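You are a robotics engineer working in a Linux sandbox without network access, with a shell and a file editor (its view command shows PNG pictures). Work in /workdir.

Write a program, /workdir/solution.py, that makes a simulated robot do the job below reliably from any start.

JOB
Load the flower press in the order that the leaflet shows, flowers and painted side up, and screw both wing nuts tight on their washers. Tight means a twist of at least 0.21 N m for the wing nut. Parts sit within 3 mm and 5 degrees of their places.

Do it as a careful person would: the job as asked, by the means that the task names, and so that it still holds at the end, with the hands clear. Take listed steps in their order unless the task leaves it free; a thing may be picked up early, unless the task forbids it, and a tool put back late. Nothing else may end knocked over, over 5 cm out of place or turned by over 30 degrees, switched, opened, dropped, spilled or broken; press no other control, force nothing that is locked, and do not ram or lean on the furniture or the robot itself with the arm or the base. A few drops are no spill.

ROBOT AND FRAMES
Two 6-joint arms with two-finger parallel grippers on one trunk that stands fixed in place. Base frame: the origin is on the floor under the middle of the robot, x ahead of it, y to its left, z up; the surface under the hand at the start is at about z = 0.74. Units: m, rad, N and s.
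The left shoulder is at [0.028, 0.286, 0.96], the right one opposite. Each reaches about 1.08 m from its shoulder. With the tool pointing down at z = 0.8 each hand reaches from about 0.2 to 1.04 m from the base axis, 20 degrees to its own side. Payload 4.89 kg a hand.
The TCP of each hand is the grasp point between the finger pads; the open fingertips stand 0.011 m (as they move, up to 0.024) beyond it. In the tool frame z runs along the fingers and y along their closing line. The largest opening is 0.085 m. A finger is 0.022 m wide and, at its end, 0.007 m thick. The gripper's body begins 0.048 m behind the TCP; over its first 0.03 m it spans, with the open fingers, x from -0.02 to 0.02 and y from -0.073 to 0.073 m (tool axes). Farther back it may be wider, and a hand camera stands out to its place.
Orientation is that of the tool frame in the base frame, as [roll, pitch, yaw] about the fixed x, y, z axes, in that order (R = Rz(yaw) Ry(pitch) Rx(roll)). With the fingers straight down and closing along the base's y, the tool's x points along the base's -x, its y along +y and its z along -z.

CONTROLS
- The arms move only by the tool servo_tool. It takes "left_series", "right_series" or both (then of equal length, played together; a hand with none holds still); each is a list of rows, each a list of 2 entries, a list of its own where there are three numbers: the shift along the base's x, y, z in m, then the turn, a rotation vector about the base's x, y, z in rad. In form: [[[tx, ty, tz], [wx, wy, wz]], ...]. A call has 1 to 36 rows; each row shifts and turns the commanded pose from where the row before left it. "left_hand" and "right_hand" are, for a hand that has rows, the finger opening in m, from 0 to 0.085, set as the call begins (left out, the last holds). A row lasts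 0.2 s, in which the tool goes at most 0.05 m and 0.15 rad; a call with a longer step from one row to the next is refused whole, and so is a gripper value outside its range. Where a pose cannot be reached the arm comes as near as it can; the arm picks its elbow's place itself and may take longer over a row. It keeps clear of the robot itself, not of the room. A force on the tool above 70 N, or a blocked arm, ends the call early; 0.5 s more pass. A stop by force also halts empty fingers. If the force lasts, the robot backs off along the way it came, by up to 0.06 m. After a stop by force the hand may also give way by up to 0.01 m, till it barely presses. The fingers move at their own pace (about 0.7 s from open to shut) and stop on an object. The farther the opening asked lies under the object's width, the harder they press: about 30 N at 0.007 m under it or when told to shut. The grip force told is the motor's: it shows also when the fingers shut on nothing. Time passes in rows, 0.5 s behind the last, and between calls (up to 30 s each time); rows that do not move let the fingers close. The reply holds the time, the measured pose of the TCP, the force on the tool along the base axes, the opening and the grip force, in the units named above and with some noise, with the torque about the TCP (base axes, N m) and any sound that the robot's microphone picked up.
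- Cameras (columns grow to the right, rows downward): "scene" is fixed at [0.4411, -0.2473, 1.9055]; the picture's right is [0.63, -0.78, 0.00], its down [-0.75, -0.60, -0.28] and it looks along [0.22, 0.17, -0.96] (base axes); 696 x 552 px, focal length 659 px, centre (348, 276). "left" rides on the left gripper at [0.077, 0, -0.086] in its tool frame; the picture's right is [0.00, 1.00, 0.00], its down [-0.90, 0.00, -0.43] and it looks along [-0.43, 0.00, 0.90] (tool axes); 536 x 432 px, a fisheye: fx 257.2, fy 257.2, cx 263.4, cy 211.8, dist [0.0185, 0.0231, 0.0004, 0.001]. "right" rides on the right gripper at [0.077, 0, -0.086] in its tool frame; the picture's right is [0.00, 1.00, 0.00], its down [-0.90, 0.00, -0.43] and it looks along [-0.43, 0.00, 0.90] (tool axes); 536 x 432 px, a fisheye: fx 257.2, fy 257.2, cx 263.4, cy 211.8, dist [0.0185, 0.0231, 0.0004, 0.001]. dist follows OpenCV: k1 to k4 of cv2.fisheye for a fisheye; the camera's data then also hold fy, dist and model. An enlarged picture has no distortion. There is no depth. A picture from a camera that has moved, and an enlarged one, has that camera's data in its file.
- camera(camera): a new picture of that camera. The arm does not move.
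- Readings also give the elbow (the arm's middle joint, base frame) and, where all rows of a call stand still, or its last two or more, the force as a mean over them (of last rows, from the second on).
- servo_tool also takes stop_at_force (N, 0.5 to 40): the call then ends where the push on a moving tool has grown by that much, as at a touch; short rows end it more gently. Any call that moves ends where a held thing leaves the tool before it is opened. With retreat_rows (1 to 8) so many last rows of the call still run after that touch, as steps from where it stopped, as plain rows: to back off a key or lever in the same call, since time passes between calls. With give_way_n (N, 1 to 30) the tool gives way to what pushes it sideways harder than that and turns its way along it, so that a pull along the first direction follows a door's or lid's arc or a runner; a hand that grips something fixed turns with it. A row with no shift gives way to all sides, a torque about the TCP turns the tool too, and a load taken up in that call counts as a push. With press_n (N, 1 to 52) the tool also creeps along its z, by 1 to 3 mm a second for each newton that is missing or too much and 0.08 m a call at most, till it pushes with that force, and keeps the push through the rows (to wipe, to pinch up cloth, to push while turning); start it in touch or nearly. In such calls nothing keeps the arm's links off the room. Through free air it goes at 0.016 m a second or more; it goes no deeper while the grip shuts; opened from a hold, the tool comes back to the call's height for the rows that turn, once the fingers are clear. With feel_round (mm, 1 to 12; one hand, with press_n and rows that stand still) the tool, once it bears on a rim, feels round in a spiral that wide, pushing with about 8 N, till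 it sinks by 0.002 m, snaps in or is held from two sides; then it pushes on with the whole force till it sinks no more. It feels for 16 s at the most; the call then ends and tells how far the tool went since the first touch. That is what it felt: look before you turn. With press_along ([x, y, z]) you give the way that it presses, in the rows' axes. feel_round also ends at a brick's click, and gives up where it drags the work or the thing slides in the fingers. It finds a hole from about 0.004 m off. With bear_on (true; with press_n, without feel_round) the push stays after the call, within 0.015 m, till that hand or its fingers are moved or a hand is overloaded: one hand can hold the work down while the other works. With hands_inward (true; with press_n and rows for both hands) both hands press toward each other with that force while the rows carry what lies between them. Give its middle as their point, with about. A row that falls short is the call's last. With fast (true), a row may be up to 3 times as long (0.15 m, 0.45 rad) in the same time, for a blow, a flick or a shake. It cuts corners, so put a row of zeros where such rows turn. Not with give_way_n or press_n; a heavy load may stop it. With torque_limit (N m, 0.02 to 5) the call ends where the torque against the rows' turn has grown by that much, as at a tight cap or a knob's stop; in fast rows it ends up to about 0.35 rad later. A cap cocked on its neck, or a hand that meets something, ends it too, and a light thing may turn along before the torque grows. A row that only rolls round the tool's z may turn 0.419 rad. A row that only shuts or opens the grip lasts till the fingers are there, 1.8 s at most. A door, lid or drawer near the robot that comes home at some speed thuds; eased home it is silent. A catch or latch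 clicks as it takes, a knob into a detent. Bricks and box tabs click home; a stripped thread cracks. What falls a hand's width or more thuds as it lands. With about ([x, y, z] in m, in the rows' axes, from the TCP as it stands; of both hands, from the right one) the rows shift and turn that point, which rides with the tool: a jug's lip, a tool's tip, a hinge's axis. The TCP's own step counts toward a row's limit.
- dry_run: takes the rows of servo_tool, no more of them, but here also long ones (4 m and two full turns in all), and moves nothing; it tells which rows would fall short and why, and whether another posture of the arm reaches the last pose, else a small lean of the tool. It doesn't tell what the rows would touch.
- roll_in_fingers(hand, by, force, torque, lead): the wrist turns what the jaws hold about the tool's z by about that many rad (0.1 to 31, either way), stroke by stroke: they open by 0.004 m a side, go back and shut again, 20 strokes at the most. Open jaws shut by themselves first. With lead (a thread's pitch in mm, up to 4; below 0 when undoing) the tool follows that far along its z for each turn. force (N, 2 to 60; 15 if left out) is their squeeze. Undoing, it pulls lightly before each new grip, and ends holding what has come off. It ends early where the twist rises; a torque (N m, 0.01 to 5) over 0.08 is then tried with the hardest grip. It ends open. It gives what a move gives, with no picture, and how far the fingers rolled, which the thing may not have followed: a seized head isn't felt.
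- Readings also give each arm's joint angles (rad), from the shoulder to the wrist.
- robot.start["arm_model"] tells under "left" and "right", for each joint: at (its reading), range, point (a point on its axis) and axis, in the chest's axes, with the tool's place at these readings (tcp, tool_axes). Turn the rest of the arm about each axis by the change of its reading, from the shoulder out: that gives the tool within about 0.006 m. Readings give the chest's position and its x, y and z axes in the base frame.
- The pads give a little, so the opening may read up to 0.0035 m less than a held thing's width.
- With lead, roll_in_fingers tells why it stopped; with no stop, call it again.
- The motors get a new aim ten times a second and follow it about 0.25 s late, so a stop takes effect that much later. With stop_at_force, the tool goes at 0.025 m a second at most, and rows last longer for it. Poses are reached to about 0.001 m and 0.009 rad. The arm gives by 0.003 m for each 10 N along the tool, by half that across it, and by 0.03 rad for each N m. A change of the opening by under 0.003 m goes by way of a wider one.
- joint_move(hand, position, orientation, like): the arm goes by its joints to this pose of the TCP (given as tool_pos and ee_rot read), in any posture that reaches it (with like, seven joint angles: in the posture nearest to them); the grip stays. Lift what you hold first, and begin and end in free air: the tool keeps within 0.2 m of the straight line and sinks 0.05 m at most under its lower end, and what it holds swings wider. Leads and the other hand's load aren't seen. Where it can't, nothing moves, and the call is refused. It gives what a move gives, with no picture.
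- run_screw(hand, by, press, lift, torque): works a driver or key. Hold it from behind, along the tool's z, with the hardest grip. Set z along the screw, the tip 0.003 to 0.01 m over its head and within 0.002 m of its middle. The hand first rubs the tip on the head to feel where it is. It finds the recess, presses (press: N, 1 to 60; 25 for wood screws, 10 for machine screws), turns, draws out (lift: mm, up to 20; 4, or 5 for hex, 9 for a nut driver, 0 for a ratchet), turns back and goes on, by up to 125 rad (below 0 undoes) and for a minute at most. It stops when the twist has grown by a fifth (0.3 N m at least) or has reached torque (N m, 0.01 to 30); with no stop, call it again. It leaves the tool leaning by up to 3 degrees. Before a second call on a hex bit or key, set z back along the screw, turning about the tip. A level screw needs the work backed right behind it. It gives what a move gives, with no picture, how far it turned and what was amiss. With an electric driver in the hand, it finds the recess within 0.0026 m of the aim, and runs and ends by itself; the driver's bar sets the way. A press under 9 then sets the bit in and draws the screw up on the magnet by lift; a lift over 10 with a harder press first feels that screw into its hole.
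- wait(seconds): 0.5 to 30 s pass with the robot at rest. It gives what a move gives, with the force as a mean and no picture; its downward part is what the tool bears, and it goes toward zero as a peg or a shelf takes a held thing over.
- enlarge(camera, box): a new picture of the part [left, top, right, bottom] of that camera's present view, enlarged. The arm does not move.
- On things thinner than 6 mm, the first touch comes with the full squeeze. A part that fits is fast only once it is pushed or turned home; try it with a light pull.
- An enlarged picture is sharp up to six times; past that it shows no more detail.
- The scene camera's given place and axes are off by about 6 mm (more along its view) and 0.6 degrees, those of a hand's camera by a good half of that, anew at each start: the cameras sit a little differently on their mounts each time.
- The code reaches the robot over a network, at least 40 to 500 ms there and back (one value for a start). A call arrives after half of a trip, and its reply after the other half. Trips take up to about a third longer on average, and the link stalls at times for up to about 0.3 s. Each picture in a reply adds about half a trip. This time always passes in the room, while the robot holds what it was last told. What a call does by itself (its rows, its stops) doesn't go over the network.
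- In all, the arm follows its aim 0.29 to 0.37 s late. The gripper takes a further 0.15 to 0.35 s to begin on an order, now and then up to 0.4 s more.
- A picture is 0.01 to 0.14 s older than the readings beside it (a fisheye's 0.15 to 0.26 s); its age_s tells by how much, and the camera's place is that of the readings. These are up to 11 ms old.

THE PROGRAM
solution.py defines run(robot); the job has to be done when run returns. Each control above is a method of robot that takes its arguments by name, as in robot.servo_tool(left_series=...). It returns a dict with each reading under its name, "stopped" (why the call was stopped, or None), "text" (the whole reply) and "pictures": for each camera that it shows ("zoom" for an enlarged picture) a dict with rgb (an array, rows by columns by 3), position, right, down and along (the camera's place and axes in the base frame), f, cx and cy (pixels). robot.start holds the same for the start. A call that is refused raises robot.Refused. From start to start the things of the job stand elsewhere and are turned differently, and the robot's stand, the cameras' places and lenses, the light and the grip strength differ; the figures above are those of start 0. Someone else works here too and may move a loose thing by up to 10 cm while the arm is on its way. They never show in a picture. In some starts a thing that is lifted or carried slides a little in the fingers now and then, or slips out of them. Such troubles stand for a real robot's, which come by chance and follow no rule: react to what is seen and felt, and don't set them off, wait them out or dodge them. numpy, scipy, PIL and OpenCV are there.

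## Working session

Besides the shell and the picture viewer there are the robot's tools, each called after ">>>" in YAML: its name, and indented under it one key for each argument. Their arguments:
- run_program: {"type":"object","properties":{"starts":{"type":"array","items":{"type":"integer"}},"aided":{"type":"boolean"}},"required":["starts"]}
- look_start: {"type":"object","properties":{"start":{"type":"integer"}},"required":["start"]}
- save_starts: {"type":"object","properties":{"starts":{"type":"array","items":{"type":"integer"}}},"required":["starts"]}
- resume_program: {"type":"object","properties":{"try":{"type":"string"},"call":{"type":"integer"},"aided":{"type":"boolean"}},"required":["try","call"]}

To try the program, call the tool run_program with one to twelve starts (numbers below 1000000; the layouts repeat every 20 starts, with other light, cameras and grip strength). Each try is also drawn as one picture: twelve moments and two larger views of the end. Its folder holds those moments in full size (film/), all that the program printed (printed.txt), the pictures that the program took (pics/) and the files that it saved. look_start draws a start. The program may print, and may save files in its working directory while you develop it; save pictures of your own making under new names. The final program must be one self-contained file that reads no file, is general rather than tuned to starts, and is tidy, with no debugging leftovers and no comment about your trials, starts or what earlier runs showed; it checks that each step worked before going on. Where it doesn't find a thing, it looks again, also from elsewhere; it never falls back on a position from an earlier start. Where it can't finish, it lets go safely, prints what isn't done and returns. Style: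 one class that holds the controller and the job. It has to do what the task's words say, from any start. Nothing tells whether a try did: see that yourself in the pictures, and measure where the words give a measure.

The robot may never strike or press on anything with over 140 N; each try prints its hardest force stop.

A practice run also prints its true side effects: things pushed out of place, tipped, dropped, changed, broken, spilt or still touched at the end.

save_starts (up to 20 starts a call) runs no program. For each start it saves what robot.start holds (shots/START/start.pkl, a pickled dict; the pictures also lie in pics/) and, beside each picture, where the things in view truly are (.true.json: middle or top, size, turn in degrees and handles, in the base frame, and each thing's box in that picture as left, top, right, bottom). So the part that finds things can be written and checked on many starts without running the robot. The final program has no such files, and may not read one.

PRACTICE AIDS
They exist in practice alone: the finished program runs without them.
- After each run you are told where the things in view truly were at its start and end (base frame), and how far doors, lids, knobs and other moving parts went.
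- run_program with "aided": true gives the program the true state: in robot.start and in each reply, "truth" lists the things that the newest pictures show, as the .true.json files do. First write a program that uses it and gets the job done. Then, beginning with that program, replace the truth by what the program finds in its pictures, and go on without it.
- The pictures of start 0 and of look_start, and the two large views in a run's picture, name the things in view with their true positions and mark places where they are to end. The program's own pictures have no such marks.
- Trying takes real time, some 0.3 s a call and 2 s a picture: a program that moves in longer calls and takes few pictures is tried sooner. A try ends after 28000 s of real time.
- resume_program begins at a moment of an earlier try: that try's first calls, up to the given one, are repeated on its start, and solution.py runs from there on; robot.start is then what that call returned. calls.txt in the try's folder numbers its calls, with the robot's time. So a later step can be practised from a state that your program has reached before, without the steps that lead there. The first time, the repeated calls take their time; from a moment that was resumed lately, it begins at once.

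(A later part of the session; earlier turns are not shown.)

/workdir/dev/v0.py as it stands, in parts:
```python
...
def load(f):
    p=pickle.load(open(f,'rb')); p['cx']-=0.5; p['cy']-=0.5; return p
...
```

```bash
cd /workdir; sed -n 520,860p dev/main.py
```

```text
    def from_shoulder(self, pose, hand):
        """The level way from an arm's first axis to a pose."""
        axis = np.add(self.robot.start["arm_model"][hand]["point"][0], self.robot.start["chest position"])
        return pose[:2, 3] - axis[:2]

    def stretch(self, pose, hand):
        return np.linalg.norm(self.from_shoulder(pose, hand))

    def servo(self, rows, grip=None, **options):
        """Play rows; returns why they were stopped, or None."""
        if grip is not None:
            options[self.hand + "_hand"] = float(grip)
        for first in range(0, len(rows), 36):
            self.state = self.robot.servo_tool(**{self.hand + "_series": rows[first:first + 36]}, **options)
            if self.state["stopped"]:
                self.note("stopped:", self.state["stopped"][:90], self.reading("tool_pos"))
                break
        if self.held is not None and "left the tool" in (self.state["stopped"] or ""):
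            self.lose_hold()
        return self.state["stopped"]

    def move(self, *poses, pace=0.04, grip=None):
        """Go through free air in straight lines."""
        stopped = self.servo(rows_through([self.tool(), *poses], pace) + [STILL], grip)
        if stopped or distance(self.tool(), poses[-1]) > 0.012:
            raise Setback(stopped or "a pose is out of reach")

    def travel(self, pose, grip=None):
        """Go to a pose by way of a height at which nothing stands in the way."""
        if self.tool()[2, 3] < TRAVEL_Z - 0.008:
            self.move(at_height(self.tool(), TRAVEL_Z), pace=0.025)
        here, high = self.tool(), at_height(pose, max(TRAVEL_Z, pose[2, 3]))
        route = [high, pose] if pose[2, 3] < TRAVEL_Z else [pose]
        if abs(heading_of(here) - heading_of(pose)) > 2.5:
            route.insert(0, tool_frame((here[:3, 3] + high[:3, 3]) / 2, (heading_of(here) + heading_of(pose)) / 2))
        self.move(*route, grip=grip)

    def carry(self, place):
        """Lift the held thing, gently at first, and take it to a place, with the fingertips above the bolts."""
        thing, goal = self.tool() @ self.held, place @ inverse(self.held)
        clear = BASE_Z + BOLT_LENGTH + fingertip(self.reading("width")) + 0.005 + 0.04 * tilt_of(goal)
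        place = shifted(place, (0, 0, max(0, clear - goal[2, 3])))
        free = at_height(thing, np.clip(place[2, 3], thing[2, 3], thing[2, 3] + 0.012))
        high = at_height(thing, max(thing[2, 3], place[2, 3] + 0.06 * tilt_of(thing)))
        half = frame((high[:3, 3] + place[:3, 3]) / 2, (yaw_of(high) + yaw_of(place)) / 2)
        route = [pose @ inverse(self.held) for pose in (thing, free, high, half, place)]
        if self.servo(rows_through(route[:2], 0.006) + rows_through(route[1:], 0.04) + [STILL]):
            raise Setback(self.state["stopped"])

    def advance(self, pose, pace, force):
        """Go straight to a pose or to a touch; returns how far above the pose the tool stays."""
        self.servo(rows_through([self.tool(), pose], pace), stop_at_force=force)
        return self.tool()[2, 3] - pose[2, 3]

    def lower(self, z, pace, force):
        return self.advance(at_height(self.tool(), z), pace, force)

    def settle(self, pose, within, lever=0.0):
        """Correct the aim till the measured tool stands at the pose; lever is the held thing's half length."""
        for attempt in range(8):
            miss = step_between(self.tool(), pose)
            off = np.linalg.norm(miss[:2]) + lever * abs(miss[5])
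            arrived = off < within * (1 + attempt / 6) and abs(miss[2]) < 0.0015
            if arrived or np.linalg.norm(self.reading("wrist_force")) > 4:
                break
            share = 1.0 if np.linalg.norm(miss[:3]) > 0.003 else 0.8
            if self.servo(rows_through([np.eye(4), nudge(share * miss)], 0.02)):
                raise Setback(self.state["stopped"])
        self.note("settled", attempt, np.round(miss * 1000, 1))

    def grip(self, opening):
        self.servo([STILL], opening)

    def park(self):
        self.travel(tool_frame((0.46, SIDE[self.hand] * 0.44, 1.0)))

    def use(self, hand):
        if hand != self.hand:
            self.park()
            self.hand = hand

    # ------------------------------------------------------------ looking

    def as_view(self, picture):
        given = np.eye(4)
        given[:3] = np.c_[picture["right"], picture["down"], picture["along"], picture["position"]]
        image = picture["rgb"].astype(np.float32) * self.balance[self.hand]
        fisheye = picture.get("model") == "fisheye"
        if fisheye:
            image /= exposure(image)
        return {"image": image, "smooth": cv2.GaussianBlur(image, (0, 0), 0.7),
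                "given": given, "camera": given @ self.mount[self.hand],
                "focal": np.array([picture["f"], picture.get("fy", picture["f"])]),
                "centre": np.array([picture["cx"], picture["cy"]]) - 0.5,
                "dist": np.array(picture["dist"]) if fisheye else None,
                "tool": self.tool(), "opening": self.reading("width"), "covers": []}

    def look(self):
        time.sleep(0.2)
        self.state = {**self.state, **self.robot.camera(camera=self.hand)}
        return self.as_view(self.state["pictures"][self.hand])

    def look_from(self, pose):
        """A view from a pose, or from as near to it as the arm reaches; an empty hand opens wide."""
        way = self.from_shoulder(pose, self.hand)
        beyond = max(0, np.linalg.norm(way) - REACH + 0.3 * (pose[2, 3] - TRAVEL_Z))
        self.travel(shifted(pose, np.r_[-beyond * way / np.linalg.norm(way), 0]), 0.085 if self.held is None else None)
        return self.look()

    def look_closely(self, view, point, half=45):
        """An enlarged picture of a point that the view shows."""
        height, width = view["image"].shape[:2]
        x, y = np.clip(project(view, point), half, [width - half, height - half]).astype(int).tolist()
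        reply = self.robot.enlarge(camera=self.hand, box=[x - half, y - half, x + half, y + half])
        return self.as_view(reply["pictures"]["zoom"])

    # ------------------------------------------------------------ the base

    def top(self, above=0.0):
        """The pose of the stack's top face, or of a place above it."""
        return self.base @ frame((0, 0, self.stack + above))

    def bolt(self, end):
        return self.base @ frame((end * BOLT_X, 0, BOLT_LENGTH))

    def fit_base(self, view, pose, sides, sink=FIXED, reaches=(10, 6, 3, 2)):
        """The base's pose near a guess, or None unless so many of its sides show there."""
        view = covered(view, pose @ frame((0, 0, self.stack)))
        pose, support = fit_outline(view, base_outline, pose, [0.004, 0.004, sink, FIXED, FIXED, 0.04],
                                    reaches, WOOD_EDGE, sides)
        self.note("base", np.round(pose[:3, 3], 4), round(yaw_of(pose), 4), "support", round(support, 2), sides)
        return pose if support > 0.7 else None

    def spot_base(self, view, rough, sides):
        """The base's pose within a few centimetres of a rough one, or None."""
        yaws = yaw_of(rough) + np.radians(np.arange(-6, 7, 2))
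        for pose, _ in find_rectangles(view, "base", BASE_SIZE, rough[:3, 3], 0.03, yaws, 0.002, 0.3):
            return self.fit_base(view, pose, sides, 0.005)
        return None

    def look_over(self, base, x):
        """A view from straight above a point of the base's middle line, the base across the picture."""
        heading = yaw_of(facing(base @ frame(yaw=np.pi / 2), 0.6 * SIDE[self.hand]))
        return self.look_from(eye_over(apply(base, (x, 0, 0)), TRAVEL_Z + 0.005, heading))

    def search_base(self):
        """Look over the table for the base and make sure of both its ends from close by."""
        for x, y in ((0.63, 0.0), (0.47, 0.0), (0.72, 0.0), (0.62, 0.14), (0.62, -0.14), (0.45, 0.14), (0.45, -0.14)):
            view = self.look_from(eye_over((x, y), 1.0))
            found = find_rectangles(view, "base", BASE_SIZE, np.array([x, y, BASE_Z]), 0.28, ALL_YAWS, 0.002, 0.45)
            for pose, contrast in islice(found, 2):
                self.note("base contrast", round(contrast, 2))
                pose = facing(pose, 0.0 if self.base is None else yaw_of(self.base))
                pose = self.spot_base(self.look_over(pose, -BOLT_X), pose, 3)
                if pose is not None and self.fit_base(self.look_over(pose, BOLT_X), pose, 3, 0.005) is not None:
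                    self.base = at_height(pose, BASE_Z)
                    return
        raise Setback("the press base is not in sight")

    def calibrate(self, hand):
        """Find how a hand's camera sits on its mount, from views of the base from several sides."""
        self.use(hand)
        self.search_base()
        sightings = []
        for yaw, back, tool_z in ((1.45, 0.03, 0.85), (0.7, 0.05, 0.94), (0.0, 0.05, 0.87),
                                  (-0.7, 0.0, 0.93), (-1.45, 0.02, 0.85)):
            view = self.look_from(eye_over(self.base[:3, 3], tool_z, yaw * SIDE[hand]) @ frame((back, 0, 0)))
            pose = self.spot_base(view, self.base, 2)
            if pose is None:
                raise Setback("the press base has moved")
            sightings.append((view, find_edges(view, base_outline, pose, 2, WOOD_EDGE)))

        def misses(step):
            base = self.base @ frame(step[6:9], step[9])
            return np.concatenate([edge_misses(view, edges, base, view["given"] @ nudge(step))
                                   for view, edges in sightings])

        spread = [0.005] * 3 + [0.007] * 3 + [0.01, 0.01, 0.00005, 0.05]
        step = np.zeros(len(spread))
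        for scale in (10, 2, 0.5, 0.3):
            step = robust_solve(misses, spread, scale, step)
        self.note("calibration", self.hand, np.round(step * 1000, 2), "median miss", np.median(np.abs(misses(step))), np.mean(np.abs(misses(step)) < 0.6))
        if np.mean(np.abs(misses(step)) < 0.6) < 0.85:
            raise Setback("the views of the press base do not agree")
        self.mount[hand] = nudge(step)
        self.base = self.base @ frame((step[6], step[7], 0), step[9])

    def inspect(self, x):
        """Measure the base from above a point of it, searching for it if it has moved; returns the view."""
        for _ in range(2):
            view = self.look_over(self.base, x)
            pose = self.fit_base(view, self.base, 3)
            if pose is not None:
                self.base = pose
                return view
            self.search_base()
        raise Setback("the press base cannot be measured")

    def measure_bolt(self, end):
        view = self.inspect(end * BOLT_X)
        rough = self.bolt(end)
        starts = [shifted(rough, (x, y, 0)) for x, y in product((0, -0.0012, 0.0012), repeat=2)]
        tip, support = best_fit(self.look_closely(view, rough[:3, 3]), bolt_outline, starts,
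                                [0.001, 0.001, FIXED, FIXED, FIXED, FIXED], (8, 5, 3), 4)
        self.note("bolt", np.round(tip[:3, 3], 4), np.round((tip - rough)[:3, 3] * 1000, 2), "support", round(support, 2))
        return (tip if support > 0.7 else rough)[:3, 3]

    # ------------------------------------------------------------ finding loose things

    def spot(self, view, kind, near, radius):
        """Rough poses of loose things of a kind round the point near, the likeliest first."""
        close = radius < 0.1
        if kind in LAYERS:
            found = find_rectangles(view, kind, SHEET_SIZE, near, radius, ALL_YAWS, 0.002, 0.3 if close else 0.4)
        else:
            rings = find_rings(view, kind, near, radius, 0.0005 if close else 0.001, 0.4 if kind == "washer" else 0.5)
            found = ((self.grounded(view, kind, pose), score) for pose, score in rings)
            found = ((pose, score) for pose, score in found if not self.on_bolt(pose))
        found = list(islice(found, 3))
        self.note(kind, [(np.round(p[:3, 3], 3).tolist(), round(yaw_of(p), 2), round(c, 2)) for p, c in found])
        return [pose for pose, _ in found]

    def grounded(self, view, kind, pose):
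        """A washer's or a nut's rough pose, moved along the line of sight onto the press or down to the table."""
        ray = pose[:3, 3] - view["camera"][:3, 3]
        for z, size in ((BASE_Z + self.stack, SHEET_SIZE), (BASE_Z, BASE_SIZE)):
            moved = shifted(pose, ray * (z + THICKNESS[kind] - pose[2, 3]) / ray[2])
            if np.all(np.abs((inverse(self.base) @ moved)[:2, 3]) < np.array(size) / 2):
                return moved
        return shifted(pose, ray * (LOOSE_Z - pose[2, 3]) / ray[2])

    def find(self, kind, hands):
        """Look over the table, first where a part was lost; the hand that finds one stays in use."""
        level = TRAY_REST_Z + THICKNESS[kind] if kind in LAYERS else LOOSE_Z
        spots = [(hand, (x, SIDE[hand] * y), 1.0, 0.36)
                 for x, y in ((0.57, 0.30), (0.68, 0.26), (0.43, 0.24), (0.55, 0.06)) for hand in hands]
        trail, self.trail = self.trail, None
        if trail is not None:
            spots.insert(0, (self.hand, trail.mean(0), 0.98, 0.26))
        for hand, (x, y), tool_z, radius in spots:
            self.use(hand)
            found = self.spot(self.look_from(eye_over((x, y), tool_z)), kind, np.array([x + 0.03, y, level]), radius)
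            if trail is not None:
                found.sort(key=lambda rough: np.linalg.norm(trail - rough[:2, 3], axis=1).min() > 0.04)
            for rough in found:
                if self.stretch(rough, hand) < REACH + 0.02:
                    thing = self.measure_sheet(kind, rough) if kind in LAYERS else self.measure_small(kind, rough)
                    if thing is not None:
                        return thing
        raise Setback(f"no {kind} is in sight")

    def on_bolt(self, pose):
        return any(np.linalg.norm((pose - self.bolt(end))[:2, 3]) < 0.011 for end in (-1, 1))

    def measure_sheet(self, kind, rough):
        """A sheet from straight above, level or aslant; None if it does not show there."""
        for _ in range(3):
            rough = facing(rough, 0.0)
            view = self.look_from(tool_frame(np.r_[rough[:2, 3], TRAVEL_Z], yaw_of(rough)))
            found = self.spot(view, kind, rough[:3, 3], 0.04)
            if not found:
                return None
            before, rough = rough, facing(found[0], yaw_of(rough))
            if distance(before, rough) < 0.015:
                break
        sheet, support = best_fit(view, sheet_outline(kind), tipped(view, rough),
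                                  [0.004, 0.004, 0.008, 0.06, 0.05, 0.04], (7, 5, 3, 2), 5)
        self.note("sheet", np.round(sheet[:3, 3], 4), round(yaw_of(sheet), 3), "tilt", round(tilt_of(sheet), 3), "support", round(support, 2))
        if support < 0.72:
            return None
        return sheet if tilt_of(sheet) > 0.06 else frame(sheet[:3, 3], yaw_of(sheet))

    def measure_small(self, kind, rough):
        """A washer or a wing nut from straight above, the hand clear of leaflet and wall; None if it does not show."""
        for _ in range(3):
            x, y = rough[:2, 3]
            heading = -1.5 * np.sign(y) if abs(y) > FAR_SIDE else 1.5 * SIDE[self.hand] * (x > 0.6)
            view = self.look_from(eye_over((x, y), TRAVEL_Z, heading))
            found = self.spot(view, kind, rough[:3, 3], 0.03)
            if not found:
                return None
            before, rough = rough, found[0]
            if distance(before, rough) < 0.012:
                break
        return self.fit_small(view, kind, rough)

    def fit_small(self, view, kind, rough):
        """A washer or a standing nut at about a rough pose, from an enlarged picture; or None."""
        view = self.look_closely(view, rough[:3, 3])
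        outline, turn = washer_outline, FIXED
        if kind == "wing nut":
            outline, turn = nut_outline, 0.1
            for wings, _ in islice(find_rectangles(view, kind, NUT_SIZE, rough[:3, 3], 0.002, ALL_YAWS, 0.0004, 0.0), 1):
                rough = frame(rough[:3, 3], yaw_of(wings))
        ray = rough[:3, 3] - view["camera"][:3, 3]
        shifts = sorted(product((0, -0.0015, 0.0015), repeat=2), key=np.linalg.norm)
        starts = [shifted(rough, (x, y, 0) + ray * rise / ray[2]) for x, y in shifts for rise in (0, 0.01, -0.01)]
        pose, support = best_fit(view, outline, starts, [0.003, 0.003, 0.01, FIXED, FIXED, turn], (14, 8, 4, 2), 4)
        self.note("small", kind, np.round(pose[:3, 3], 4), round(yaw_of(pose), 3), "support", round(support, 2))
        return pose if support > 0.6 else None

    # ------------------------------------------------------------ holding

    def take(self, thing, width, opening, depth, least, along=0.0, lean=np.eye(4)):
        """Grip a thing across its width; returns False if the fingers cannot get down beside it.

        The fingertips go depth below its top face, or at least least where they meet something.
        """
        upright = frame(apply(thing, (along, 0, 0))) @ lean @ frame(yaw=yaw_of(thing))
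        low, high = np.sort(apply(inverse(upright) @ thing, [(along, -width / 2, 0), (along, width / 2, 0)])[:, 2])
        grasp = upright @ tool_frame((0, 0, low + fingertip(width) - depth))
        above = grasp @ frame((0, 0, low - high - max(depth, 0.008) - 0.004))
        self.travel(above, grip=opening)
        self.settle(above, 0.0008, 0.04)
        short = self.advance(grasp, 0.003, 3) + fingertip(width) - fingertip(opening)
        self.note("take short", round(short, 4), "along", along, "lean", round(tilt_of(lean), 2))
        if depth - short < least:
            return False
        self.source = self.tool()
        self.grip(max(width - 0.008, 0))
        self.held = inverse(self.source) @ thing
        self.held[1, 3] = 0
        self.note("grip", self.reading("width"), self.reading("grasp_force"), self.reading("wrist_force"), np.round(self.held[:3, 3] * 1000, 2))
        self.fumbles = 0 if self.grips(width) else self.fumbles + 1
        self.check_hold(width)
        return True

    def grips(self, width):
        return max(0.85 * width - 0.002, 0.0012) < self.reading("width") < width + 0.002 and self.reading("grasp_force") > 5

    def check_hold(self, width):
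        if not self.grips(width):
            self.lose_hold()

    def lose_hold(self):
        self.held = None
        self.trail = np.linspace(self.source[:2, 3], self.tool()[:2, 3], 20)
        raise Setback("the part has slipped out of the fingers")

    def release(self, opening):
```

```bash
cd /workdir; sed -n 860,1181p dev/main.py
```

```text
    def release(self, opening):
        self.held = None
        self.grip(opening)

    def let_go(self):
        """Put what the fingers still hold back, or else down where it is; open them and lift the hand."""
        if self.held is not None:
            with suppress(Setback):
                self.travel(shifted(self.source, (0, 0, 0.02)))
                self.settle(shifted(self.source, (0, 0, 0.016)), 0.0008)
        if self.held is not None:
            self.lower(self.source[2, 3], 0.003, 3)
        self.release(min(self.reading("width") + 0.01, 0.085))
        self.move(at_height(self.tool(), max(TRAVEL_Z, self.tool()[2, 3])), pace=0.02)

    def measure_held(self, kind):
        """See how the thing sits in the fingers; returns the view."""
        view = self.look()
        before = view["tool"] @ self.held
        if kind in LAYERS:
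            self.check_hold(SHEET_SIZE[1])
            starts = slid(before, (0, -0.006, 0.006, -0.012, 0.012), (0, 0.005), (0, -0.1, 0.1))
            roll = 0.005
            if tilt_of(self.held) > 0.05:
                starts, roll = starts[:1] + tipped(view, view["tool"] @ frame(self.held[:3, 3]) @ FINGERS_DOWN), 0.05
            pose, support = best_fit(view, sheet_outline(kind), starts,
                                     [0.003, 0.0005, 0.003, roll, 0.05, 0.005], (5, 3, 2), 4)
        else:
            width, outline = (2 * WASHER_RADIUS, washer_outline) if kind == "washer" else (WING_WIDTH, held_nut_outline)
            self.check_hold(width)
            starts = slid(before, (0,), (0, -0.0015, 0.0015, 0.003, 0.0045, 0.006), (0,))
            pose, support = best_fit(self.look_closely(view, before[:3, 3]), outline, starts,
                                     [FIXED, 0.0003, 0.001, 0.005, FIXED, FIXED], (8, 5, 3), 2)
            pose = pose @ frame((0, -(inverse(before) @ pose)[1, 3], 0))
        self.note("held", np.round((inverse(view["tool"]) @ pose)[:3, 3] * 1000, 2), np.round(step_between(FINGERS_DOWN, inverse(view["tool"]) @ pose)[3:] * 1000), "support", round(support, 2))
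        if support > (0.6 if kind in LAYERS else 0.4):
            self.held = inverse(view["tool"]) @ pose
        return view

    # ------------------------------------------------------------ the layers

    def lay_sheet(self, kind):
        self.pick_sheet(kind)
        self.thread_sheet(kind)
        self.lower(BASE_Z + self.stack + fingertip(SHEET_SIZE[1]) + 0.001, 0.005, 6)
        self.note("down", self.reading("tool_pos"), self.reading("wrist_force"))
        self.release(0.066)

    def pick_sheet(self, kind):
        """Grip a sheet by its middle or, if that is hemmed in, by an end, which may have to be pushed clear."""
        sheet = self.find(kind, sorted(SIDE, key=lambda hand: hand != self.hand))
        most = min(0.6, (THICKNESS[kind] - 0.0008) / 0.007)
        for way in (-1, -1, 1, 1, 1):
            roll = np.clip(np.arcsin(sheet[2, 1]), -most, most)
            aslant = frame(yaw=yaw_of(sheet)) @ tipping(roll) @ frame(yaw=-yaw_of(sheet))
            grips = [(0, aslant), (0, np.eye(4)), (-0.079, np.eye(4)), (0.079, np.eye(4))]
            for along, lean in grips[self.fumbles % 4:]:
                if self.take(sheet, SHEET_SIZE[1], 0.06, THICKNESS[kind] + 0.009, 0.0003, along, lean):
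                    return
            self.push_along(sheet, way)
            sheet = self.measure_sheet(kind, sheet)
            if sheet is None:
                break
        raise Setback(f"the fingers cannot get round the {kind}")

    def push_along(self, sheet, way):
        """Push a sheet a little way along its length, by the high corner of the other end."""
        corner = apply(sheet, (-way * (SHEET_SIZE[0] / 2 + 0.0135), np.sign(sheet[2, 1]) * 0.017, 0))
        start = tool_frame(corner + (0, 0, fingertip(0) - 0.0025), yaw_of(sheet))
        self.travel(shifted(start, (0, 0, 0.012)), 0.0)
        self.settle(shifted(start, (0, 0, 0.01)), 0.0008)
        short = self.advance(start, 0.003, 2)
        self.advance(shifted(self.tool(), way * 0.022 * sheet[:3, 0]), 0.004, 4)
        self.note("pushed", way, round(short, 4), np.round((inverse(start) @ self.tool())[:3, 3], 4), self.reading("wrist_force"))
        self.move(shifted(self.tool(), -way * 0.002 * sheet[:3, 0] + (0, 0, 0.01)))

    def thread_sheet(self, kind):
        """Bring the held sheet's holes over both bolts and a little way down them."""
        def place(gap, x=0.0, y=0.0):
            return facing(self.base, 0.0) @ frame((x, y, BOLT_LENGTH + gap + THICKNESS[kind]))

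        for _ in range(4):
            self.carry(place(0.012, 0.005, 0.012))
            view = self.measure_held(kind)
            base = self.fit_base(covered(view, view["tool"] @ self.held), self.base, 1, reaches=(6, 3, 2))
            if base is None:
                raise Setback("the press base has moved")
            self.base = base
            self.settle(place(0.007) @ inverse(self.held), 0.0008, BOLT_X)
            short = self.lower((place(-0.008) @ inverse(self.held))[2, 3], 0.003, 4)
            sheet = self.measure_held(kind)["tool"] @ self.held
            self.note("in: short", round(short, 4))
            if max(apply(sheet, [(-BOLT_X, 0, 0), (BOLT_X, 0, 0)])[:, 2]) < place(-0.003)[2, 3]:
                return
        raise Setback(f"the {kind} does not go onto the bolts")

    def sheet_lies(self, kind, laid):
        """Whether a sheet of this kind now tops the stack; if so it is counted.

        A spacer hardly stands out from the bare base, so one that was laid there needs less proof.
        """
        view = self.inspect(-0.06)
        place = self.top(THICKNESS[kind])
        sheet, support = fit_outline(view, sheet_outline(kind), place, [0.002, 0.002, 0.003, 0.02, 0.02, 0.02], (5, 3, 2), parts=5)
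        face = apply(place, [(x, y, 0) for x in np.linspace(-0.06, 0.06, 25) for y in (-0.022, -0.017, 0.017, 0.022)])
        colour = likeness(sample(view["image"], project(view, face)[None]), kind).mean()
        self.note("placed", np.round(step_between(np.eye(4), inverse(place) @ sheet) * 1000, 1), "support", round(support, 2), "colour", round(colour, 2))
        lies = colour > 0.25 and (laid or support > 0.45 and np.linalg.norm((sheet - place)[:2, 3]) < 0.003)
        self.stack += THICKNESS[kind] * lies
        return lies

    # ------------------------------------------------------------ washers and nuts

    def nearer_hands(self, end):
        return sorted(SIDE, key=lambda hand: self.stretch(self.bolt(end), hand))

    def fetch_small(self, kind, end):
        """Find a washer or a nut, by the hand nearer to its bolt if it can; returns it and the bolt's tip."""
        thing = self.find(kind, self.nearer_hands(end))
        tip = self.measure_bolt(end)
        thing = self.measure_small(kind, thing)
        if thing is None:
            raise Setback(f"the {kind} is no longer where it was seen")
        return thing, tip

    def thread_small(self, kind, end, tip):
        """Bring the held washer or nut over a bolt's tip, feel for the hole and go down the bolt."""
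        def place(gap):
            return frame(tip + (0, 0, gap + THICKNESS[kind]), yaw)

        yaw = np.clip(heading_of(self.tool()), -1.5, 1.5)
        for _ in range(4):
            self.carry(place(0.009))
            if not self.board_stays(self.measure_held(kind)):
                tip = self.measure_bolt(end)
                self.carry(place(0.009))
                self.measure_held(kind)
            self.settle(place(0.004) @ inverse(self.held), 0.0006)
            down = place(-0.0075) @ inverse(self.held)
            short = self.lower(down[2, 3], 0.003, 2.5)
            self.note("in: short", round(short, 4))
            if short > 0.0025:
                self.servo([STILL], press_n=3, feel_round=3)
                short = self.tool()[2, 3] - down[2, 3]
                self.note("felt: short", round(short, 4), self.reading("wrist_force"), self.state["text"][:300].replace("\n", " | "))
            if short < 0.0025 and np.linalg.norm((self.tool() - down)[:2, 3]) < 0.0035:
                return
            self.carry(place(0.009))
            tip = self.measure_bolt(end)
        raise Setback(f"the {kind} does not go onto the bolt")

    def board_stays(self, view):
        """Whether the top board shows where it was last measured."""
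        board, support = fit_outline(view, lambda eye: rectangle_sides(SHEET_SIZE), self.top(),
                                     [0.002, 0.002, 0.0005, FIXED, FIXED, 0.02], (5, 3, 2), parts=2)
        self.note("board", np.round((board - self.top())[:3, 3] * 1000, 1), "support", round(support, 2))
        return support > 0.55 and distance(board, self.top()) < 0.003

    def lay_washer(self, end):
        washer, tip = self.fetch_small("washer", end)
        if not self.take(frame(washer[:3, 3]), 2 * WASHER_RADIUS, 0.026, 0.008, 0.0):
            raise Setback("the fingers cannot get round the washer")
        self.thread_small("washer", end, tip)
        self.lower(BASE_Z + self.stack + fingertip(0.018) + 0.001, 0.003, 6)
        self.release(0.03)

    def washer_lies(self, end, laid):
        return self.on_end("washer", end) is not None

    def take_nut(self, nut):
        """Grip a nut by its wings; far out to the side the hand leans to keep the arm off the wall. Returns the lean."""
        nut = facing(nut, 0.9 * nut[1, 3])
        slant = np.clip(5 * (abs(nut[1, 3]) - FAR_SIDE), 0, 0.45)
        lean, rise, opening = tipping(slant * np.sign(nut[1, 3])), 0.0015 + 0.005 * slant, 0.008 + 0.007 * slant
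        if not any(self.take(nut, WING_WIDTH, opening, -rise, -0.0045, along, lean) for along in (0, -0.009, 0.009)):
            raise Setback("the fingers cannot get round the wing nut")
        self.held[:3, :3] = (tipping(-step_between(FINGERS_DOWN, self.held)[3]) @ self.held)[:3, :3]
        return slant

    def stand_on_board(self, x):
        """Set the held nut down on the top board, where it can be gripped from straight above; returns its pose."""
        yaw = yaw_of(self.tool() @ self.held) - 0.8 * SIDE[self.hand]
        place = frame(apply(self.top(THICKNESS["wing nut"]), (x, 0, 0)), yaw)
        self.carry(shifted(place, (0, 0, 0.012)))
        self.check_hold(WING_WIDTH)
        self.lower((place @ inverse(self.held))[2, 3] - 0.006, 0.003, 2)
        self.release(0.02)
        nut = self.measure_small("wing nut", place)
        if nut is None:
            raise Setback("the wing nut does not stand on the top board")
        return nut

    def start_nut(self, end):
        nut, tip = self.fetch_small("wing nut", end)
        if self.take_nut(nut) > 0.05:
            self.take_nut(self.stand_on_board(end * 0.032))
        self.thread_small("wing nut", end, tip)
        self.release(0.02)

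    def on_end(self, kind, end):
        """The washer or the nut that sits on one of the bolts, or None."""
        view = self.inspect(end * BOLT_X)
        z = self.top(THICKNESS[kind])[2, 3] if kind == "washer" else BASE_Z + BOLT_LENGTH - 0.002
        thing = self.fit_small(view, kind, at_height(self.bolt(end), z))
        if thing is None or np.linalg.norm((thing - self.bolt(end))[:2, 3]) > 0.003 or abs(thing[2, 3] - z) > 0.012:
            return None
        return thing

    def nut_stands(self, end, laid):
        return self.on_end("wing nut", end) is not None

    # ------------------------------------------------------------ screwing

    # The fingers shut on the bolt's end, so that they make a slot for the wings, and their tips bear on the hub.

    def above_seat(self):
        """How far the fingertips stand above the hub of a nut that sits on its washer."""
        return self.tool()[2, 3] - fingertip(0) - self.top(THICKNESS["washer"] + THICKNESS["wing nut"])[2, 3]

    def stroke(self, hard):
        """Shut the fingers and turn the nut on; returns after what angle its twist stopped the turn, or None."""
        heading = heading_of(self.tool())
        turn = STROKE_END - heading
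        if hard:
            self.servo([STILL] * 4, SLOT, press_n=6)
            first = max(turn, -0.5)
            stopped = self.servo([STILL] * 3 + rolling_rows(first, 0.08) + rolling_rows(turn - first, 0.15), 0.0,
                                 press_n=HOLD_DOWN, torque_limit=TWIST)
        else:
            stopped = self.servo([STILL] * 4 + rolling_rows(turn, 0.415), SLOT, press_n=6, torque_limit=0.14)
        self.note("stroke", hard, round(self.above_seat(), 4), self.reading("tool_pos"), round(heading, 2), round(heading_of(self.tool()), 2), self.reading("width"), self.reading("wrist_force"), self.reading("wrist_torque"))
        if not -0.002 < self.above_seat() < 0.009 or self.reading("width") > 0.0095:
            raise Setback("the fingers are not on the wing nut's hub")
        return heading - heading_of(self.tool()) if "torque" in (stopped or "") else None

    def leave_wings(self, back=0.0):
        """Take back the push, open the fingers and roll them back round the wings."""
        ease = ARM_GIVE * max(self.reading("wrist_force")[2], 0)
        if self.servo(rising_row(ease + 0.0005) + [STILL] * 3 + rolling_rows(back, 0.415), ROUND_WINGS):
            raise Setback(self.state["stopped"])

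    def screw_down(self, end):
        """Run a nut down in half turns, and turn it on, the base held down, till its twist stops the hand at once."""
        if self.stretch(self.bolt(end), self.hand) > REACH - 0.03:
            self.use(self.nearer_hands(end)[0])
        nut = self.on_end("wing nut", end)
        if nut is None:
            raise Setback("the wing nut does not stand on its bolt")
        slot = tool_frame(nut[:3, 3] + (0, 0, fingertip(0) + 0.0015), yaw_of(facing(nut, 0.1)))
        self.travel(slot, ROUND_WINGS)
        hard = self.above_seat() < 0.003
        for _ in range(30):
            self.settle(slot, 0.0007)
            turned = self.stroke(hard)
            height, hub = self.above_seat(), self.tool()[:3, 3]
            wings = heading_of(self.tool()) + max(self.reading("width") - WING_WIDTH, 0) / 0.022
            tight = hard and turned is not None and turned < 0.45
            wings += np.pi * (wings + np.pi < STROKE_START and not tight)
            self.leave_wings(wings - heading_of(self.tool()))
            if tight:
                break
            hard = hard or turned is not None or height < 0.002
            slot = tool_frame(np.r_[slot[:2, 3], hub[2] + 0.0015], wings)
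        else:
            raise Setback("the wing nut does not get tight")
        if height > 0.0015:
            raise Setback("the wing nut binds above its washer")

    # ------------------------------------------------------------ the job

    def attempt(self, act, check, subject):
        """Do a step till its check shows that it worked; returns what stood in its way, or None."""
        trouble, acted = None, False
        for _ in range(7):
            try:
                if trouble is not None:
                    self.let_go()
                    if check(subject, acted):
                        return None
                acted = False
                act(subject)
                acted = True
                if check(subject, acted):
                    return None
                trouble, acted = "the part is not in its place", False
            except (Setback, self.robot.Refused) as setback:
                trouble = setback
            self.note("SETBACK", trouble)
        return trouble

    def steps(self):
        """Each step's name, what does it, what checks it and what it concerns."""
        for hand in ("right", "left"):
            yield f"finding the press with the {hand} hand", self.calibrate, lambda hand, done: done, hand
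        for number, kind in enumerate(LAYERS, 1):
            yield f"layer {number} ({kind})", self.lay_sheet, self.sheet_lies, kind
        for number, end in enumerate((1, -1), 1):
            yield f"washer {number}", self.lay_washer, self.washer_lies, end
        for number, end in enumerate((1, -1), 1):
            yield f"setting on wing nut {number}", self.start_nut, self.nut_stands, end
        for name, end in (("tightening wing nut 2", -1), ("tightening wing nut 1", 1), ("checking wing nut 2", -1)):
            yield name, self.screw_down, lambda end, done: done, end

    def do_job(self):
        steps = list(self.steps())
        for index, (name, *step) in enumerate(steps):
            self.note("STEP", name)
            trouble = self.attempt(*step)
            if trouble is not None:
                print(f"Stopped: {trouble}. Not done: " + ", ".join(name for name, *_ in steps[index:]))
                break
        else:
            print("The press is loaded and both wing nuts are tight.")
        for withdraw in (self.let_go, self.park):
            try:
                withdraw()
            except (Setback, self.robot.Refused) as setback:
                print(f"The hand could not withdraw as planned: {setback}")


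def run(robot):
    FlowerPress(robot).do_job()
```

```bash
cd /workdir/dev; cat hooks.py build.sh ed.py off.py x6.py x8.py x9.py
```

```text
# ======================= development hooks =======================
import pickle as _pk, traceback as _tb, sys as _sys, os as _os
class _Count:
    def __init__(s, robot): s._r = robot; s.n = 0; s.start = robot.start; s.Refused = robot.Refused; s.truth = robot.start.get('truth'); s.t = robot.start['t']; s.log=None
    def __getattr__(s, name):
        f = getattr(s._r, name)
        def g(**k):
            r = f(**k); s.n += 1
            if r.get('truth'): s.truth = r['truth']
            s.t = r.get('t', s.t)
            for l in r['text'].split('\n'):
                if s.log and ('sound' in l or 'heard' in l or 'short' in l or 'thud' in l or 'crack' in l or 'click' in l): s.log('TEXT', l)
            return r
        return g
class Dev(FlowerPress):
    def __init__(s, robot):
        s.logf = open('log.txt', 'w'); s.nv = 0
        super().__init__(_Count(robot)); s.robot.log = s.note
    def note(s, *w):
        print(f'[{s.robot.n} {s.robot.t:.0f}s v{s.nv}]', *w, file=s.logf, flush=True)
        if w[0] == 'STEP': s.checkpoint(str(s.robot.n))
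    def as_view(s, picture):
        v = super().as_view(picture); s.nv += 1
        d = {k: x for k, x in v.items() if k not in ('image', 'smooth')}
        d.update(png=cv2.imencode('.png', picture['rgb'])[1], balance=s.balance[s.hand], hand=s.hand, truth=s.robot.truth, call=s.robot.n,
                 by=[f.name for f in _tb.extract_stack()[-6:-1]], base=s.base, stack=s.stack, held=s.held, mount=s.mount[s.hand])
        _pk.dump(d, open(f'v{s.nv:03d}.pkl', 'wb'))
        return v
    def checkpoint(s, name):
        _pk.dump({k: v for k, v in s.__dict__.items() if k not in ('robot', 'logf', 'state', 'nv', 'steps') and not callable(v)}, open(f'ck_{name}.pkl', 'wb'))
START = int(_os.getcwd().split('start')[-1])
RESUME = {}
def script(d): d.do_job()
class _Resumed:
    def __init__(s, robot):
        s._r = robot; s.Refused = robot.Refused
        s.start = {**_pk.load(open(f'/workdir/shots/{START % 20}/start.pkl', 'rb')), **{k: v for k, v in robot.start.items() if k != 'pictures'}}
    def __getattr__(s, name): return getattr(s._r, name)
def truth(d, word, near=None):
    ts = [t for t in d.robot.truth or [] if word in t['name']]
    if near is not None: ts = sorted(ts, key=lambda t: np.linalg.norm(np.subtract(t['centre'][:2], near[:2])))[:1]
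    return [(t['centre'], t['yaw'], t['tilt']) for t in ts]
def from_step(d, name):
    steps = list(d.steps()); i = [k for k, s in enumerate(steps) if s[0].startswith(name)][0]
    d.steps = lambda: steps[i:]
    d.do_job()
def run(robot):
    np.set_printoptions(suppress=True, linewidth=200, legacy='1.25')
    d = Dev(_Resumed(robot) if START in RESUME else robot)
    if START in RESUME: d.__dict__.update(_pk.load(open('/workdir/runs/%s/ck_%s.pkl' % RESUME[START], 'rb')))
    try:
        script(d)
    except Exception:
        d.note(_tb.format_exc()); print('EXC', _tb.format_exc()[-300:])
    d.checkpoint('end')
#!/bin/bash
set -e; cd /workdir/dev; cat main.py hooks.py "$@" > ../solution.py; python3 -m py_compile ../solution.py; date
class Ed:
    def __init__(s,f='/workdir/dev/main.py'): s.f=f; s.s=open(f).read()
    def sub(s,a,b,all=False):
        n=s.s.count(a); assert n>=1,('missing',a); assert all or n==1,('many',n,a); s.s=s.s.replace(a,b)
    def between(s,a,b,new):
        i=s.s.index(a); j=s.s.index(b,i+1); s.s=s.s[:i]+new+s.s[j:]
    def method(s,name,new):
        import re
        m=re.search(r'^    def '+name+r'\(.*?(?=^    def |^    # ---|^\S)',s.s,re.S|re.M); assert m,name
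        tail='\n\n' if s.s[m.end()]!=' ' else '\n'
        s.s=s.s[:m.start()]+(new.strip('\n')+'\n'+tail if new else '')+s.s[m.end():]
    def func(s,name,new):
        import re
        m=re.search(r'^def '+name+r'\(.*?(?=^def |^# ---|^class )',s.s,re.S|re.M); assert m,name
        s.s=s.s[:m.start()]+(new.strip('\n')+'\n\n\n' if new else '')+s.s[m.end():]
    def save(s): open(s.f,'w').write(s.s)
import sys,pickle,json,glob; sys.path.insert(0,'/workdir/dev')
from main import *
from PIL import Image
np.set_printoptions(suppress=True,linewidth=200,precision=4,legacy='1.25')
class Fake:
    def __init__(s,st): s.start=st
_st={}
def start_job(i):
    st=pickle.load(open(f'/workdir/shots/{i}/start.pkl','rb')); j=FlowerPress(Fake(st)); j.note=lambda *w:print('   ',*w)
    return j,st
def lv(f):
    if not f.endswith('.pkl'): r,n=f.split(':'); f=f'/workdir/runs/{r}/v{int(n):03d}.pkl'
    d=pickle.load(open(f,'rb')); d['rgb']=cv2.imdecode(d['png'],1); d['image']=(d['rgb']*d['balance']).astype(np.float32); d['image']=d['image']/(exposure(d['image']) if d['dist'] is not None else 1); d['image']=d['image'].astype(np.float32); d['smooth']=cv2.GaussianBlur(d['image'],(0,0),0.7); d.setdefault('covers',[]); return d
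def grid(ims,cols,out='/workdir/pics/m.png',w=None):
    ims=[np.clip(i,0,255).astype(np.uint8) for i in ims]; ims=[i if i.ndim==3 else np.dstack([i]*3) for i in ims]
    if w: ims=[cv2.resize(i,(w,i.shape[0]*w//i.shape[1]),interpolation=cv2.INTER_AREA if w<i.shape[1] else cv2.INTER_CUBIC) for i in ims]
    H=max(i.shape[0] for i in ims);W=max(i.shape[1] for i in ims); o=np.zeros((H*((len(ims)+cols-1)//cols),W*cols,3),np.uint8)
    for k,i in enumerate(ims): o[k//cols*H:k//cols*H+i.shape[0],k%cols*W:k%cols*W+i.shape[1]]=i
    Image.fromarray(o).save(out)
def dots(im,uv,c=(255,0,0),r=0.8):
    for p in np.atleast_2d(uv):
        if np.abs(p).max()<5000: cv2.circle(im,tuple((p*16).astype(int).tolist()),int(r*16),c,-1,cv2.LINE_AA,4)
def label(im,t): cv2.putText(im,str(t),(5,22),0,0.7,(255,255,0),2); return im
def overlay(v,outline,pose,falling=None,r=0.9):
    im=np.clip(v['image'],0,255).astype(np.uint8); e=find_edges(v,outline,pose,2,falling)
    if e is None: return im
    px=project(v,apply(pose,e.points)); ok=e.found&(np.abs(np.sum((px-e.pixels)*e.across,1))<(0.7 if v['dist'] is not None else 1.2))
    dots(im,px[ok],(0,255,0),r); dots(im,px[~ok],(255,0,0),r); return im
# practice: let parts go on purpose at some point of the carry, to try the recovery code
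import random as _rd
DROPS = {21: 'spacer flower washer', 22: 'pink top washer', 23: 'flower top wing', 25: 'spacer pink wing', 26: 'washer wing', 27: 'top washer wing'}
_rng = _rd.Random(START)
def script(d):
    if START not in DROPS:
        return d.do_job()
    todo = DROPS[START].split()
    for name in ('thread_sheet', 'thread_small'):
        def wrap(kind, *a, _f=getattr(d, name)):
            d.kind = kind
            return _f(kind, *a)
        setattr(d, name, wrap)
    carry, servo = d.carry, d.servo
    def carry_drop(place):
        word = d.kind.split()[0]
        if word not in todo:
            return carry(place)
        todo.remove(word)
        def split(rows, grip=None, **o):
            d.servo = servo
            k = _rng.randint(2, len(rows) - 3)
            servo(rows[:k])
            d.note('DROP', d.kind, k, len(rows), d.reading('tool_pos'))
            servo(rows[k:k + 4], min(0.085, d.reading('width') + 0.012))
            d.lose_hold()
        d.servo = split
        carry(place)
    d.carry = carry_drop
    steps = [s for s in d.steps() if not s[0].startswith(('tight', 'check'))]
    d.steps = lambda: steps
    d.do_job()
RESUME = {30: ('016_start30', 313)}
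def script(d):
    from_step(d, 'tightening wing nut 2')
# practice: let small parts go at a random point of the carry and photograph how they land
import random as _rd
_rng = _rd.Random(START)
def drop_on_way(d, place, share=None):
    servo = d.servo
    def split(rows, grip=None, **o):
        d.servo = servo
        k = _rng.randint(1, len(rows) - 3)
        d.note('DROP', k, len(rows))
        servo(rows[:k])
        held, d.held = d.held, None
        servo(rows[k:k + 4], min(0.085, d.reading('width') + 0.014))
        d.lose_hold()
    d.servo = split
    try: d.carry(place)
    except Setback: pass
def script(d):
    d.calibrate('right'); d.calibrate('left')
    done = []
    d.on_bolt = lambda pose: any(np.linalg.norm(pose[:2, 3] - p[:2]) < 0.025 for p in done)
    for kind in ('wing nut', 'washer'):
        for hand in ('left', 'right'):
            try:
                d.trail = None
                thing = d.find(kind, [hand, 'left' if hand == 'right' else 'right'])
                if kind == 'washer': d.take(frame(thing[:3, 3]), 2 * WASHER_RADIUS, 0.026, 0.008, 0.0)
                else: d.take_nut(thing)
                before = [np.array(t['centre']) for t in d.robot.truth if t['name'] == kind]
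                drop_on_way(d, shifted(d.bolt(_rng.choice((-1, 1))), (0, 0, 0.017)))
                d.let_go()
                d.look_from(eye_over(d.trail.mean(0), 1.0))
                now = [t for t in d.robot.truth if t['name'] == kind]
                now = [t for t in now if all(np.linalg.norm(t['centre'] - b) > 0.002 for b in before)]
                now = sorted(now, key=lambda t: np.linalg.norm(d.trail - t['centre'][:2], axis=1).min())
                if not now: d.note('RESULT lost', kind); continue
                t = now[0]; p = np.array(t['centre']); done.append(p)
                for heading in (0.0, 1.5 * SIDE[d.hand]):
                    if abs(p[1]) > FAR_SIDE: heading = -1.5 * np.sign(p[1])
                    d.look_closely(d.look_from(eye_over(p, TRAVEL_Z, heading)), p)
                d.note('RESULT', kind, t['centre'], t['yaw'], t['tilt'])
            except Setback as s:
                d.note('SETBACK', s); d.let_go()
```

```bash
cd /workdir/dev; cat > t28.py <<'EOF'
import json,glob,numpy as np
for i in range(20):
    th={}
    for f in glob.glob(f'/workdir/shots/{i}/pics/*.true.json')+glob.glob(f'/workdir/shots/{i}/*.true.json'):
        d=json.load(open(f)); d=d if isinstance(d,list) else d.get('things',d)
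        for t in d: th[(t['name'],tuple(np.round(t['centre'],3)))]=t
    g=lambda w:[k[1] for k in th if w in k[0]]
    sheets=[p for w in ('spacer','blotter','top board') for p in g(w)]
    print(i,'base',[p[:2] for p in g('base')],'sheet y %.3f..%.3f'%(min(p[1] for p in sheets),max(p[1] for p in sheets)),'nuts',[tuple(map(float,p[:2])) for p in g('wing')],'wash',[tuple(map(float,p[:2])) for p in g('washer') ], 'leaf',[tuple(map(float,p[:2])) for p in g('leaf')])
EOF
python3 t28.py 2>&1 | sed 's/np.float64//g' | cut -c1-260; grep -h -B6 -A2 "blocked" ../runs/021_start67/log.txt ../runs/021_start68/log.txt | cut -c1-230 | head -60
```

```text
0 base [((0.777), (-0.057))] sheet y -0.451..0.338 nuts [(0.741, 0.455), (0.768, -0.568)] wash [(0.609, 0.128), (0.6, -0.229)] leaf [(1.0, -0.016)]
1 base [((0.622), (-0.094))] sheet y -0.494..0.356 nuts [(0.484, 0.238), (0.481, -0.444)] wash [(0.539, 0.112), (0.543, -0.254)] leaf [(0.909, -0.164)]
2 base [((0.606), (-0.1))] sheet y -0.539..0.313 nuts [(0.456, -0.016), (0.739, -0.221)] wash [(0.54, 0.115), (0.556, -0.32)] leaf [(0.931, -0.153)]
3 base [((0.71), (-0.023))] sheet y -0.474..0.382 nuts [(0.543, -0.093), (0.515, 0.05)] wash [(0.553, 0.153), (0.593, -0.231)] leaf []
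4 base [((0.658), (0.087))] sheet y -0.315..0.467 nuts [(0.542, 0.304), (0.566, -0.269)] wash [(0.549, 0.266), (0.524, -0.143)] leaf []
5 base [((0.575), (-0.084))] sheet y -0.475..0.400 nuts [(0.424, 0.202), (0.423, -0.277)] wash [(0.51, 0.191), (0.536, -0.24)] leaf [(0.909, 0.028)]
6 base [((0.761), (-0.079))] sheet y -0.496..0.359 nuts [(0.563, -0.009), (0.564, -0.141)] wash [(0.622, 0.126), (0.63, -0.268)] leaf []
7 base [((0.651), (0.041))] sheet y -0.455..0.451 nuts [(0.442, 0.333), (0.456, -0.027)] wash [(0.525, 0.236), (0.543, -0.241)] leaf [(0.897, 0.075)]
8 base [((0.763), (0.028))] sheet y -0.374..0.444 nuts [(0.655, -0.055), (0.552, -0.204)] wash [(0.618, 0.238), (0.591, -0.16)] leaf []
9 base [((0.622), (-0.058))] sheet y -0.491..0.318 nuts [(0.708, 0.406), (0.681, -0.152)] wash [(0.491, 0.116), (0.49, -0.305)] leaf []
10 base [((0.573), (-0.051))] sheet y -0.447..0.364 nuts [(0.469, -0.011), (0.609, -0.553)] wash [(0.489, 0.132), (0.444, -0.232)] leaf []
11 base [((0.43), (-0.117))] sheet y -0.573..0.301 nuts [(0.658, -0.163), (0.632, -0.227)] wash [(0.491, 0.067), (0.438, -0.388)] leaf [(0.847, -0.191)]
12 base [((0.749), (0.054))] sheet y -0.379..0.481 nuts [(0.581, 0.002), (0.612, 0.136)] wash [(0.675, 0.251), (0.644, -0.194)] leaf []
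13 base [((0.572), (-0.062))] sheet y -0.491..0.328 nuts [(0.661, 0.471), (0.714, -0.064)] wash [(0.596, 0.115), (0.562, -0.293)] leaf []
14 base [((0.635), (-0.116))] sheet y -0.551..0.333 nuts [(0.489, -0.09), (0.573, -0.211)] wash [(0.588, 0.09), (0.593, -0.321)] leaf []
15 base [((0.755), (-0.012))] sheet y -0.425..0.384 nuts [(0.542, -0.034), (0.774, -0.555)] wash [(0.615, 0.162), (0.595, -0.206)] leaf []
16 base [((0.688), (-0.11))] sheet y -0.508..0.340 nuts [(0.52, 0.08), (0.756, -0.62)] wash [(0.63, 0.109), (0.631, -0.293)] leaf []
17 base [((0.676), (0.022))] sheet y -0.394..0.435 nuts [(0.485, 0.388), (0.494, -0.268)] wash [(0.566, 0.229), (0.581, -0.168)] leaf [(0.954, 0.054)]
18 base [((0.57), (0.017))] sheet y -0.398..0.436 nuts [(0.386, -0.005), (0.46, -0.055)] wash [(0.451, 0.212), (0.448, -0.182)] leaf [(0.865, -0.081)]
19 base [((0.68), (0.012))] sheet y -0.379..0.405 nuts [(0.542, 0.347), (0.534, -0.12)] wash [(0.627, 0.193), (0.599, -0.16)] leaf []
[41 63s v19] settled 1 [-0.1  0.1  0.3  1.8 -0.4 -1.7]
[42 64s v19] take short -0.0 along 0 lean 0.0
[43 66s v19] grip 0.0029 18.1 [0.2, -0.1, -0.3] [ 0.18  0.   25.77]
[43 66s v19] DROP 2 16
[49 73s v20] RESULT lost wing nut
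[52 79s v21] wing nut [([0.669, -0.459, 0.753], 0.0, 1.0), ([0.634, -0.458, 0.753], 0.0, 0.81), ([0.466, -0.038, 0.753], 0.0, 0.71)]
[53 84s v21] stopped: stopped in row 12 (right hand): the arm was blocked (forearm on something outside); the co [0.6718, -0.4939, 0.8631]
[53 84s v21] SETBACK stopped in row 12 (right hand): the arm was blocked (forearm on something outside); the commanded pose is now the measured one
[58 91s v22] washer [([0.524, 0.234, 0.753], 0.0, 1.07), ([0.647, 0.295, 0.753], 0.0, 0.42)]
[60 94s v23] washer [([0.525, 0.236, 0.753], 0.0, 0.91)]
--
[40 61s v19] settled 0 [-0.1  0.2 -0.2 -0.4 -0.2  0.2]
[41 63s v19] take short -0.0003 along 0 lean 0.0
[42 64s v19] grip 0.003 32.2 [-0.2, -0.9, 0.2] [ 0.15  0.   25.45]
[42 64s v19] DROP 12 18
[54 80s v24] RESULT wing nut [0.745, -0.042, 0.766] 139.0 0
[57 87s v25] wing nut [([0.721, -0.376, 0.753], 0.0, 1.03), ([0.553, -0.206, 0.753], 0.0, 0.98), ([0.686, -0.375, 0.753], 0.0, 0.87)]
[58 90s v25] stopped: stopped in row 12 (right hand): the arm was blocked (forearm on something outside); the co [0.7213, -0.4431, 0.8546]
[58 90s v25] SETBACK stopped in row 12 (right hand): the arm was blocked (forearm on something outside); the commanded pose is now the measured one
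[63 98s v26] washer [([0.62, 0.236, 0.753], 0.0, 1.14), ([0.747, 0.29, 0.753], 0.0, 0.51)]
[65 102s v27] washer [([0.618, 0.238, 0.753], 0.0, 0.98)]
```

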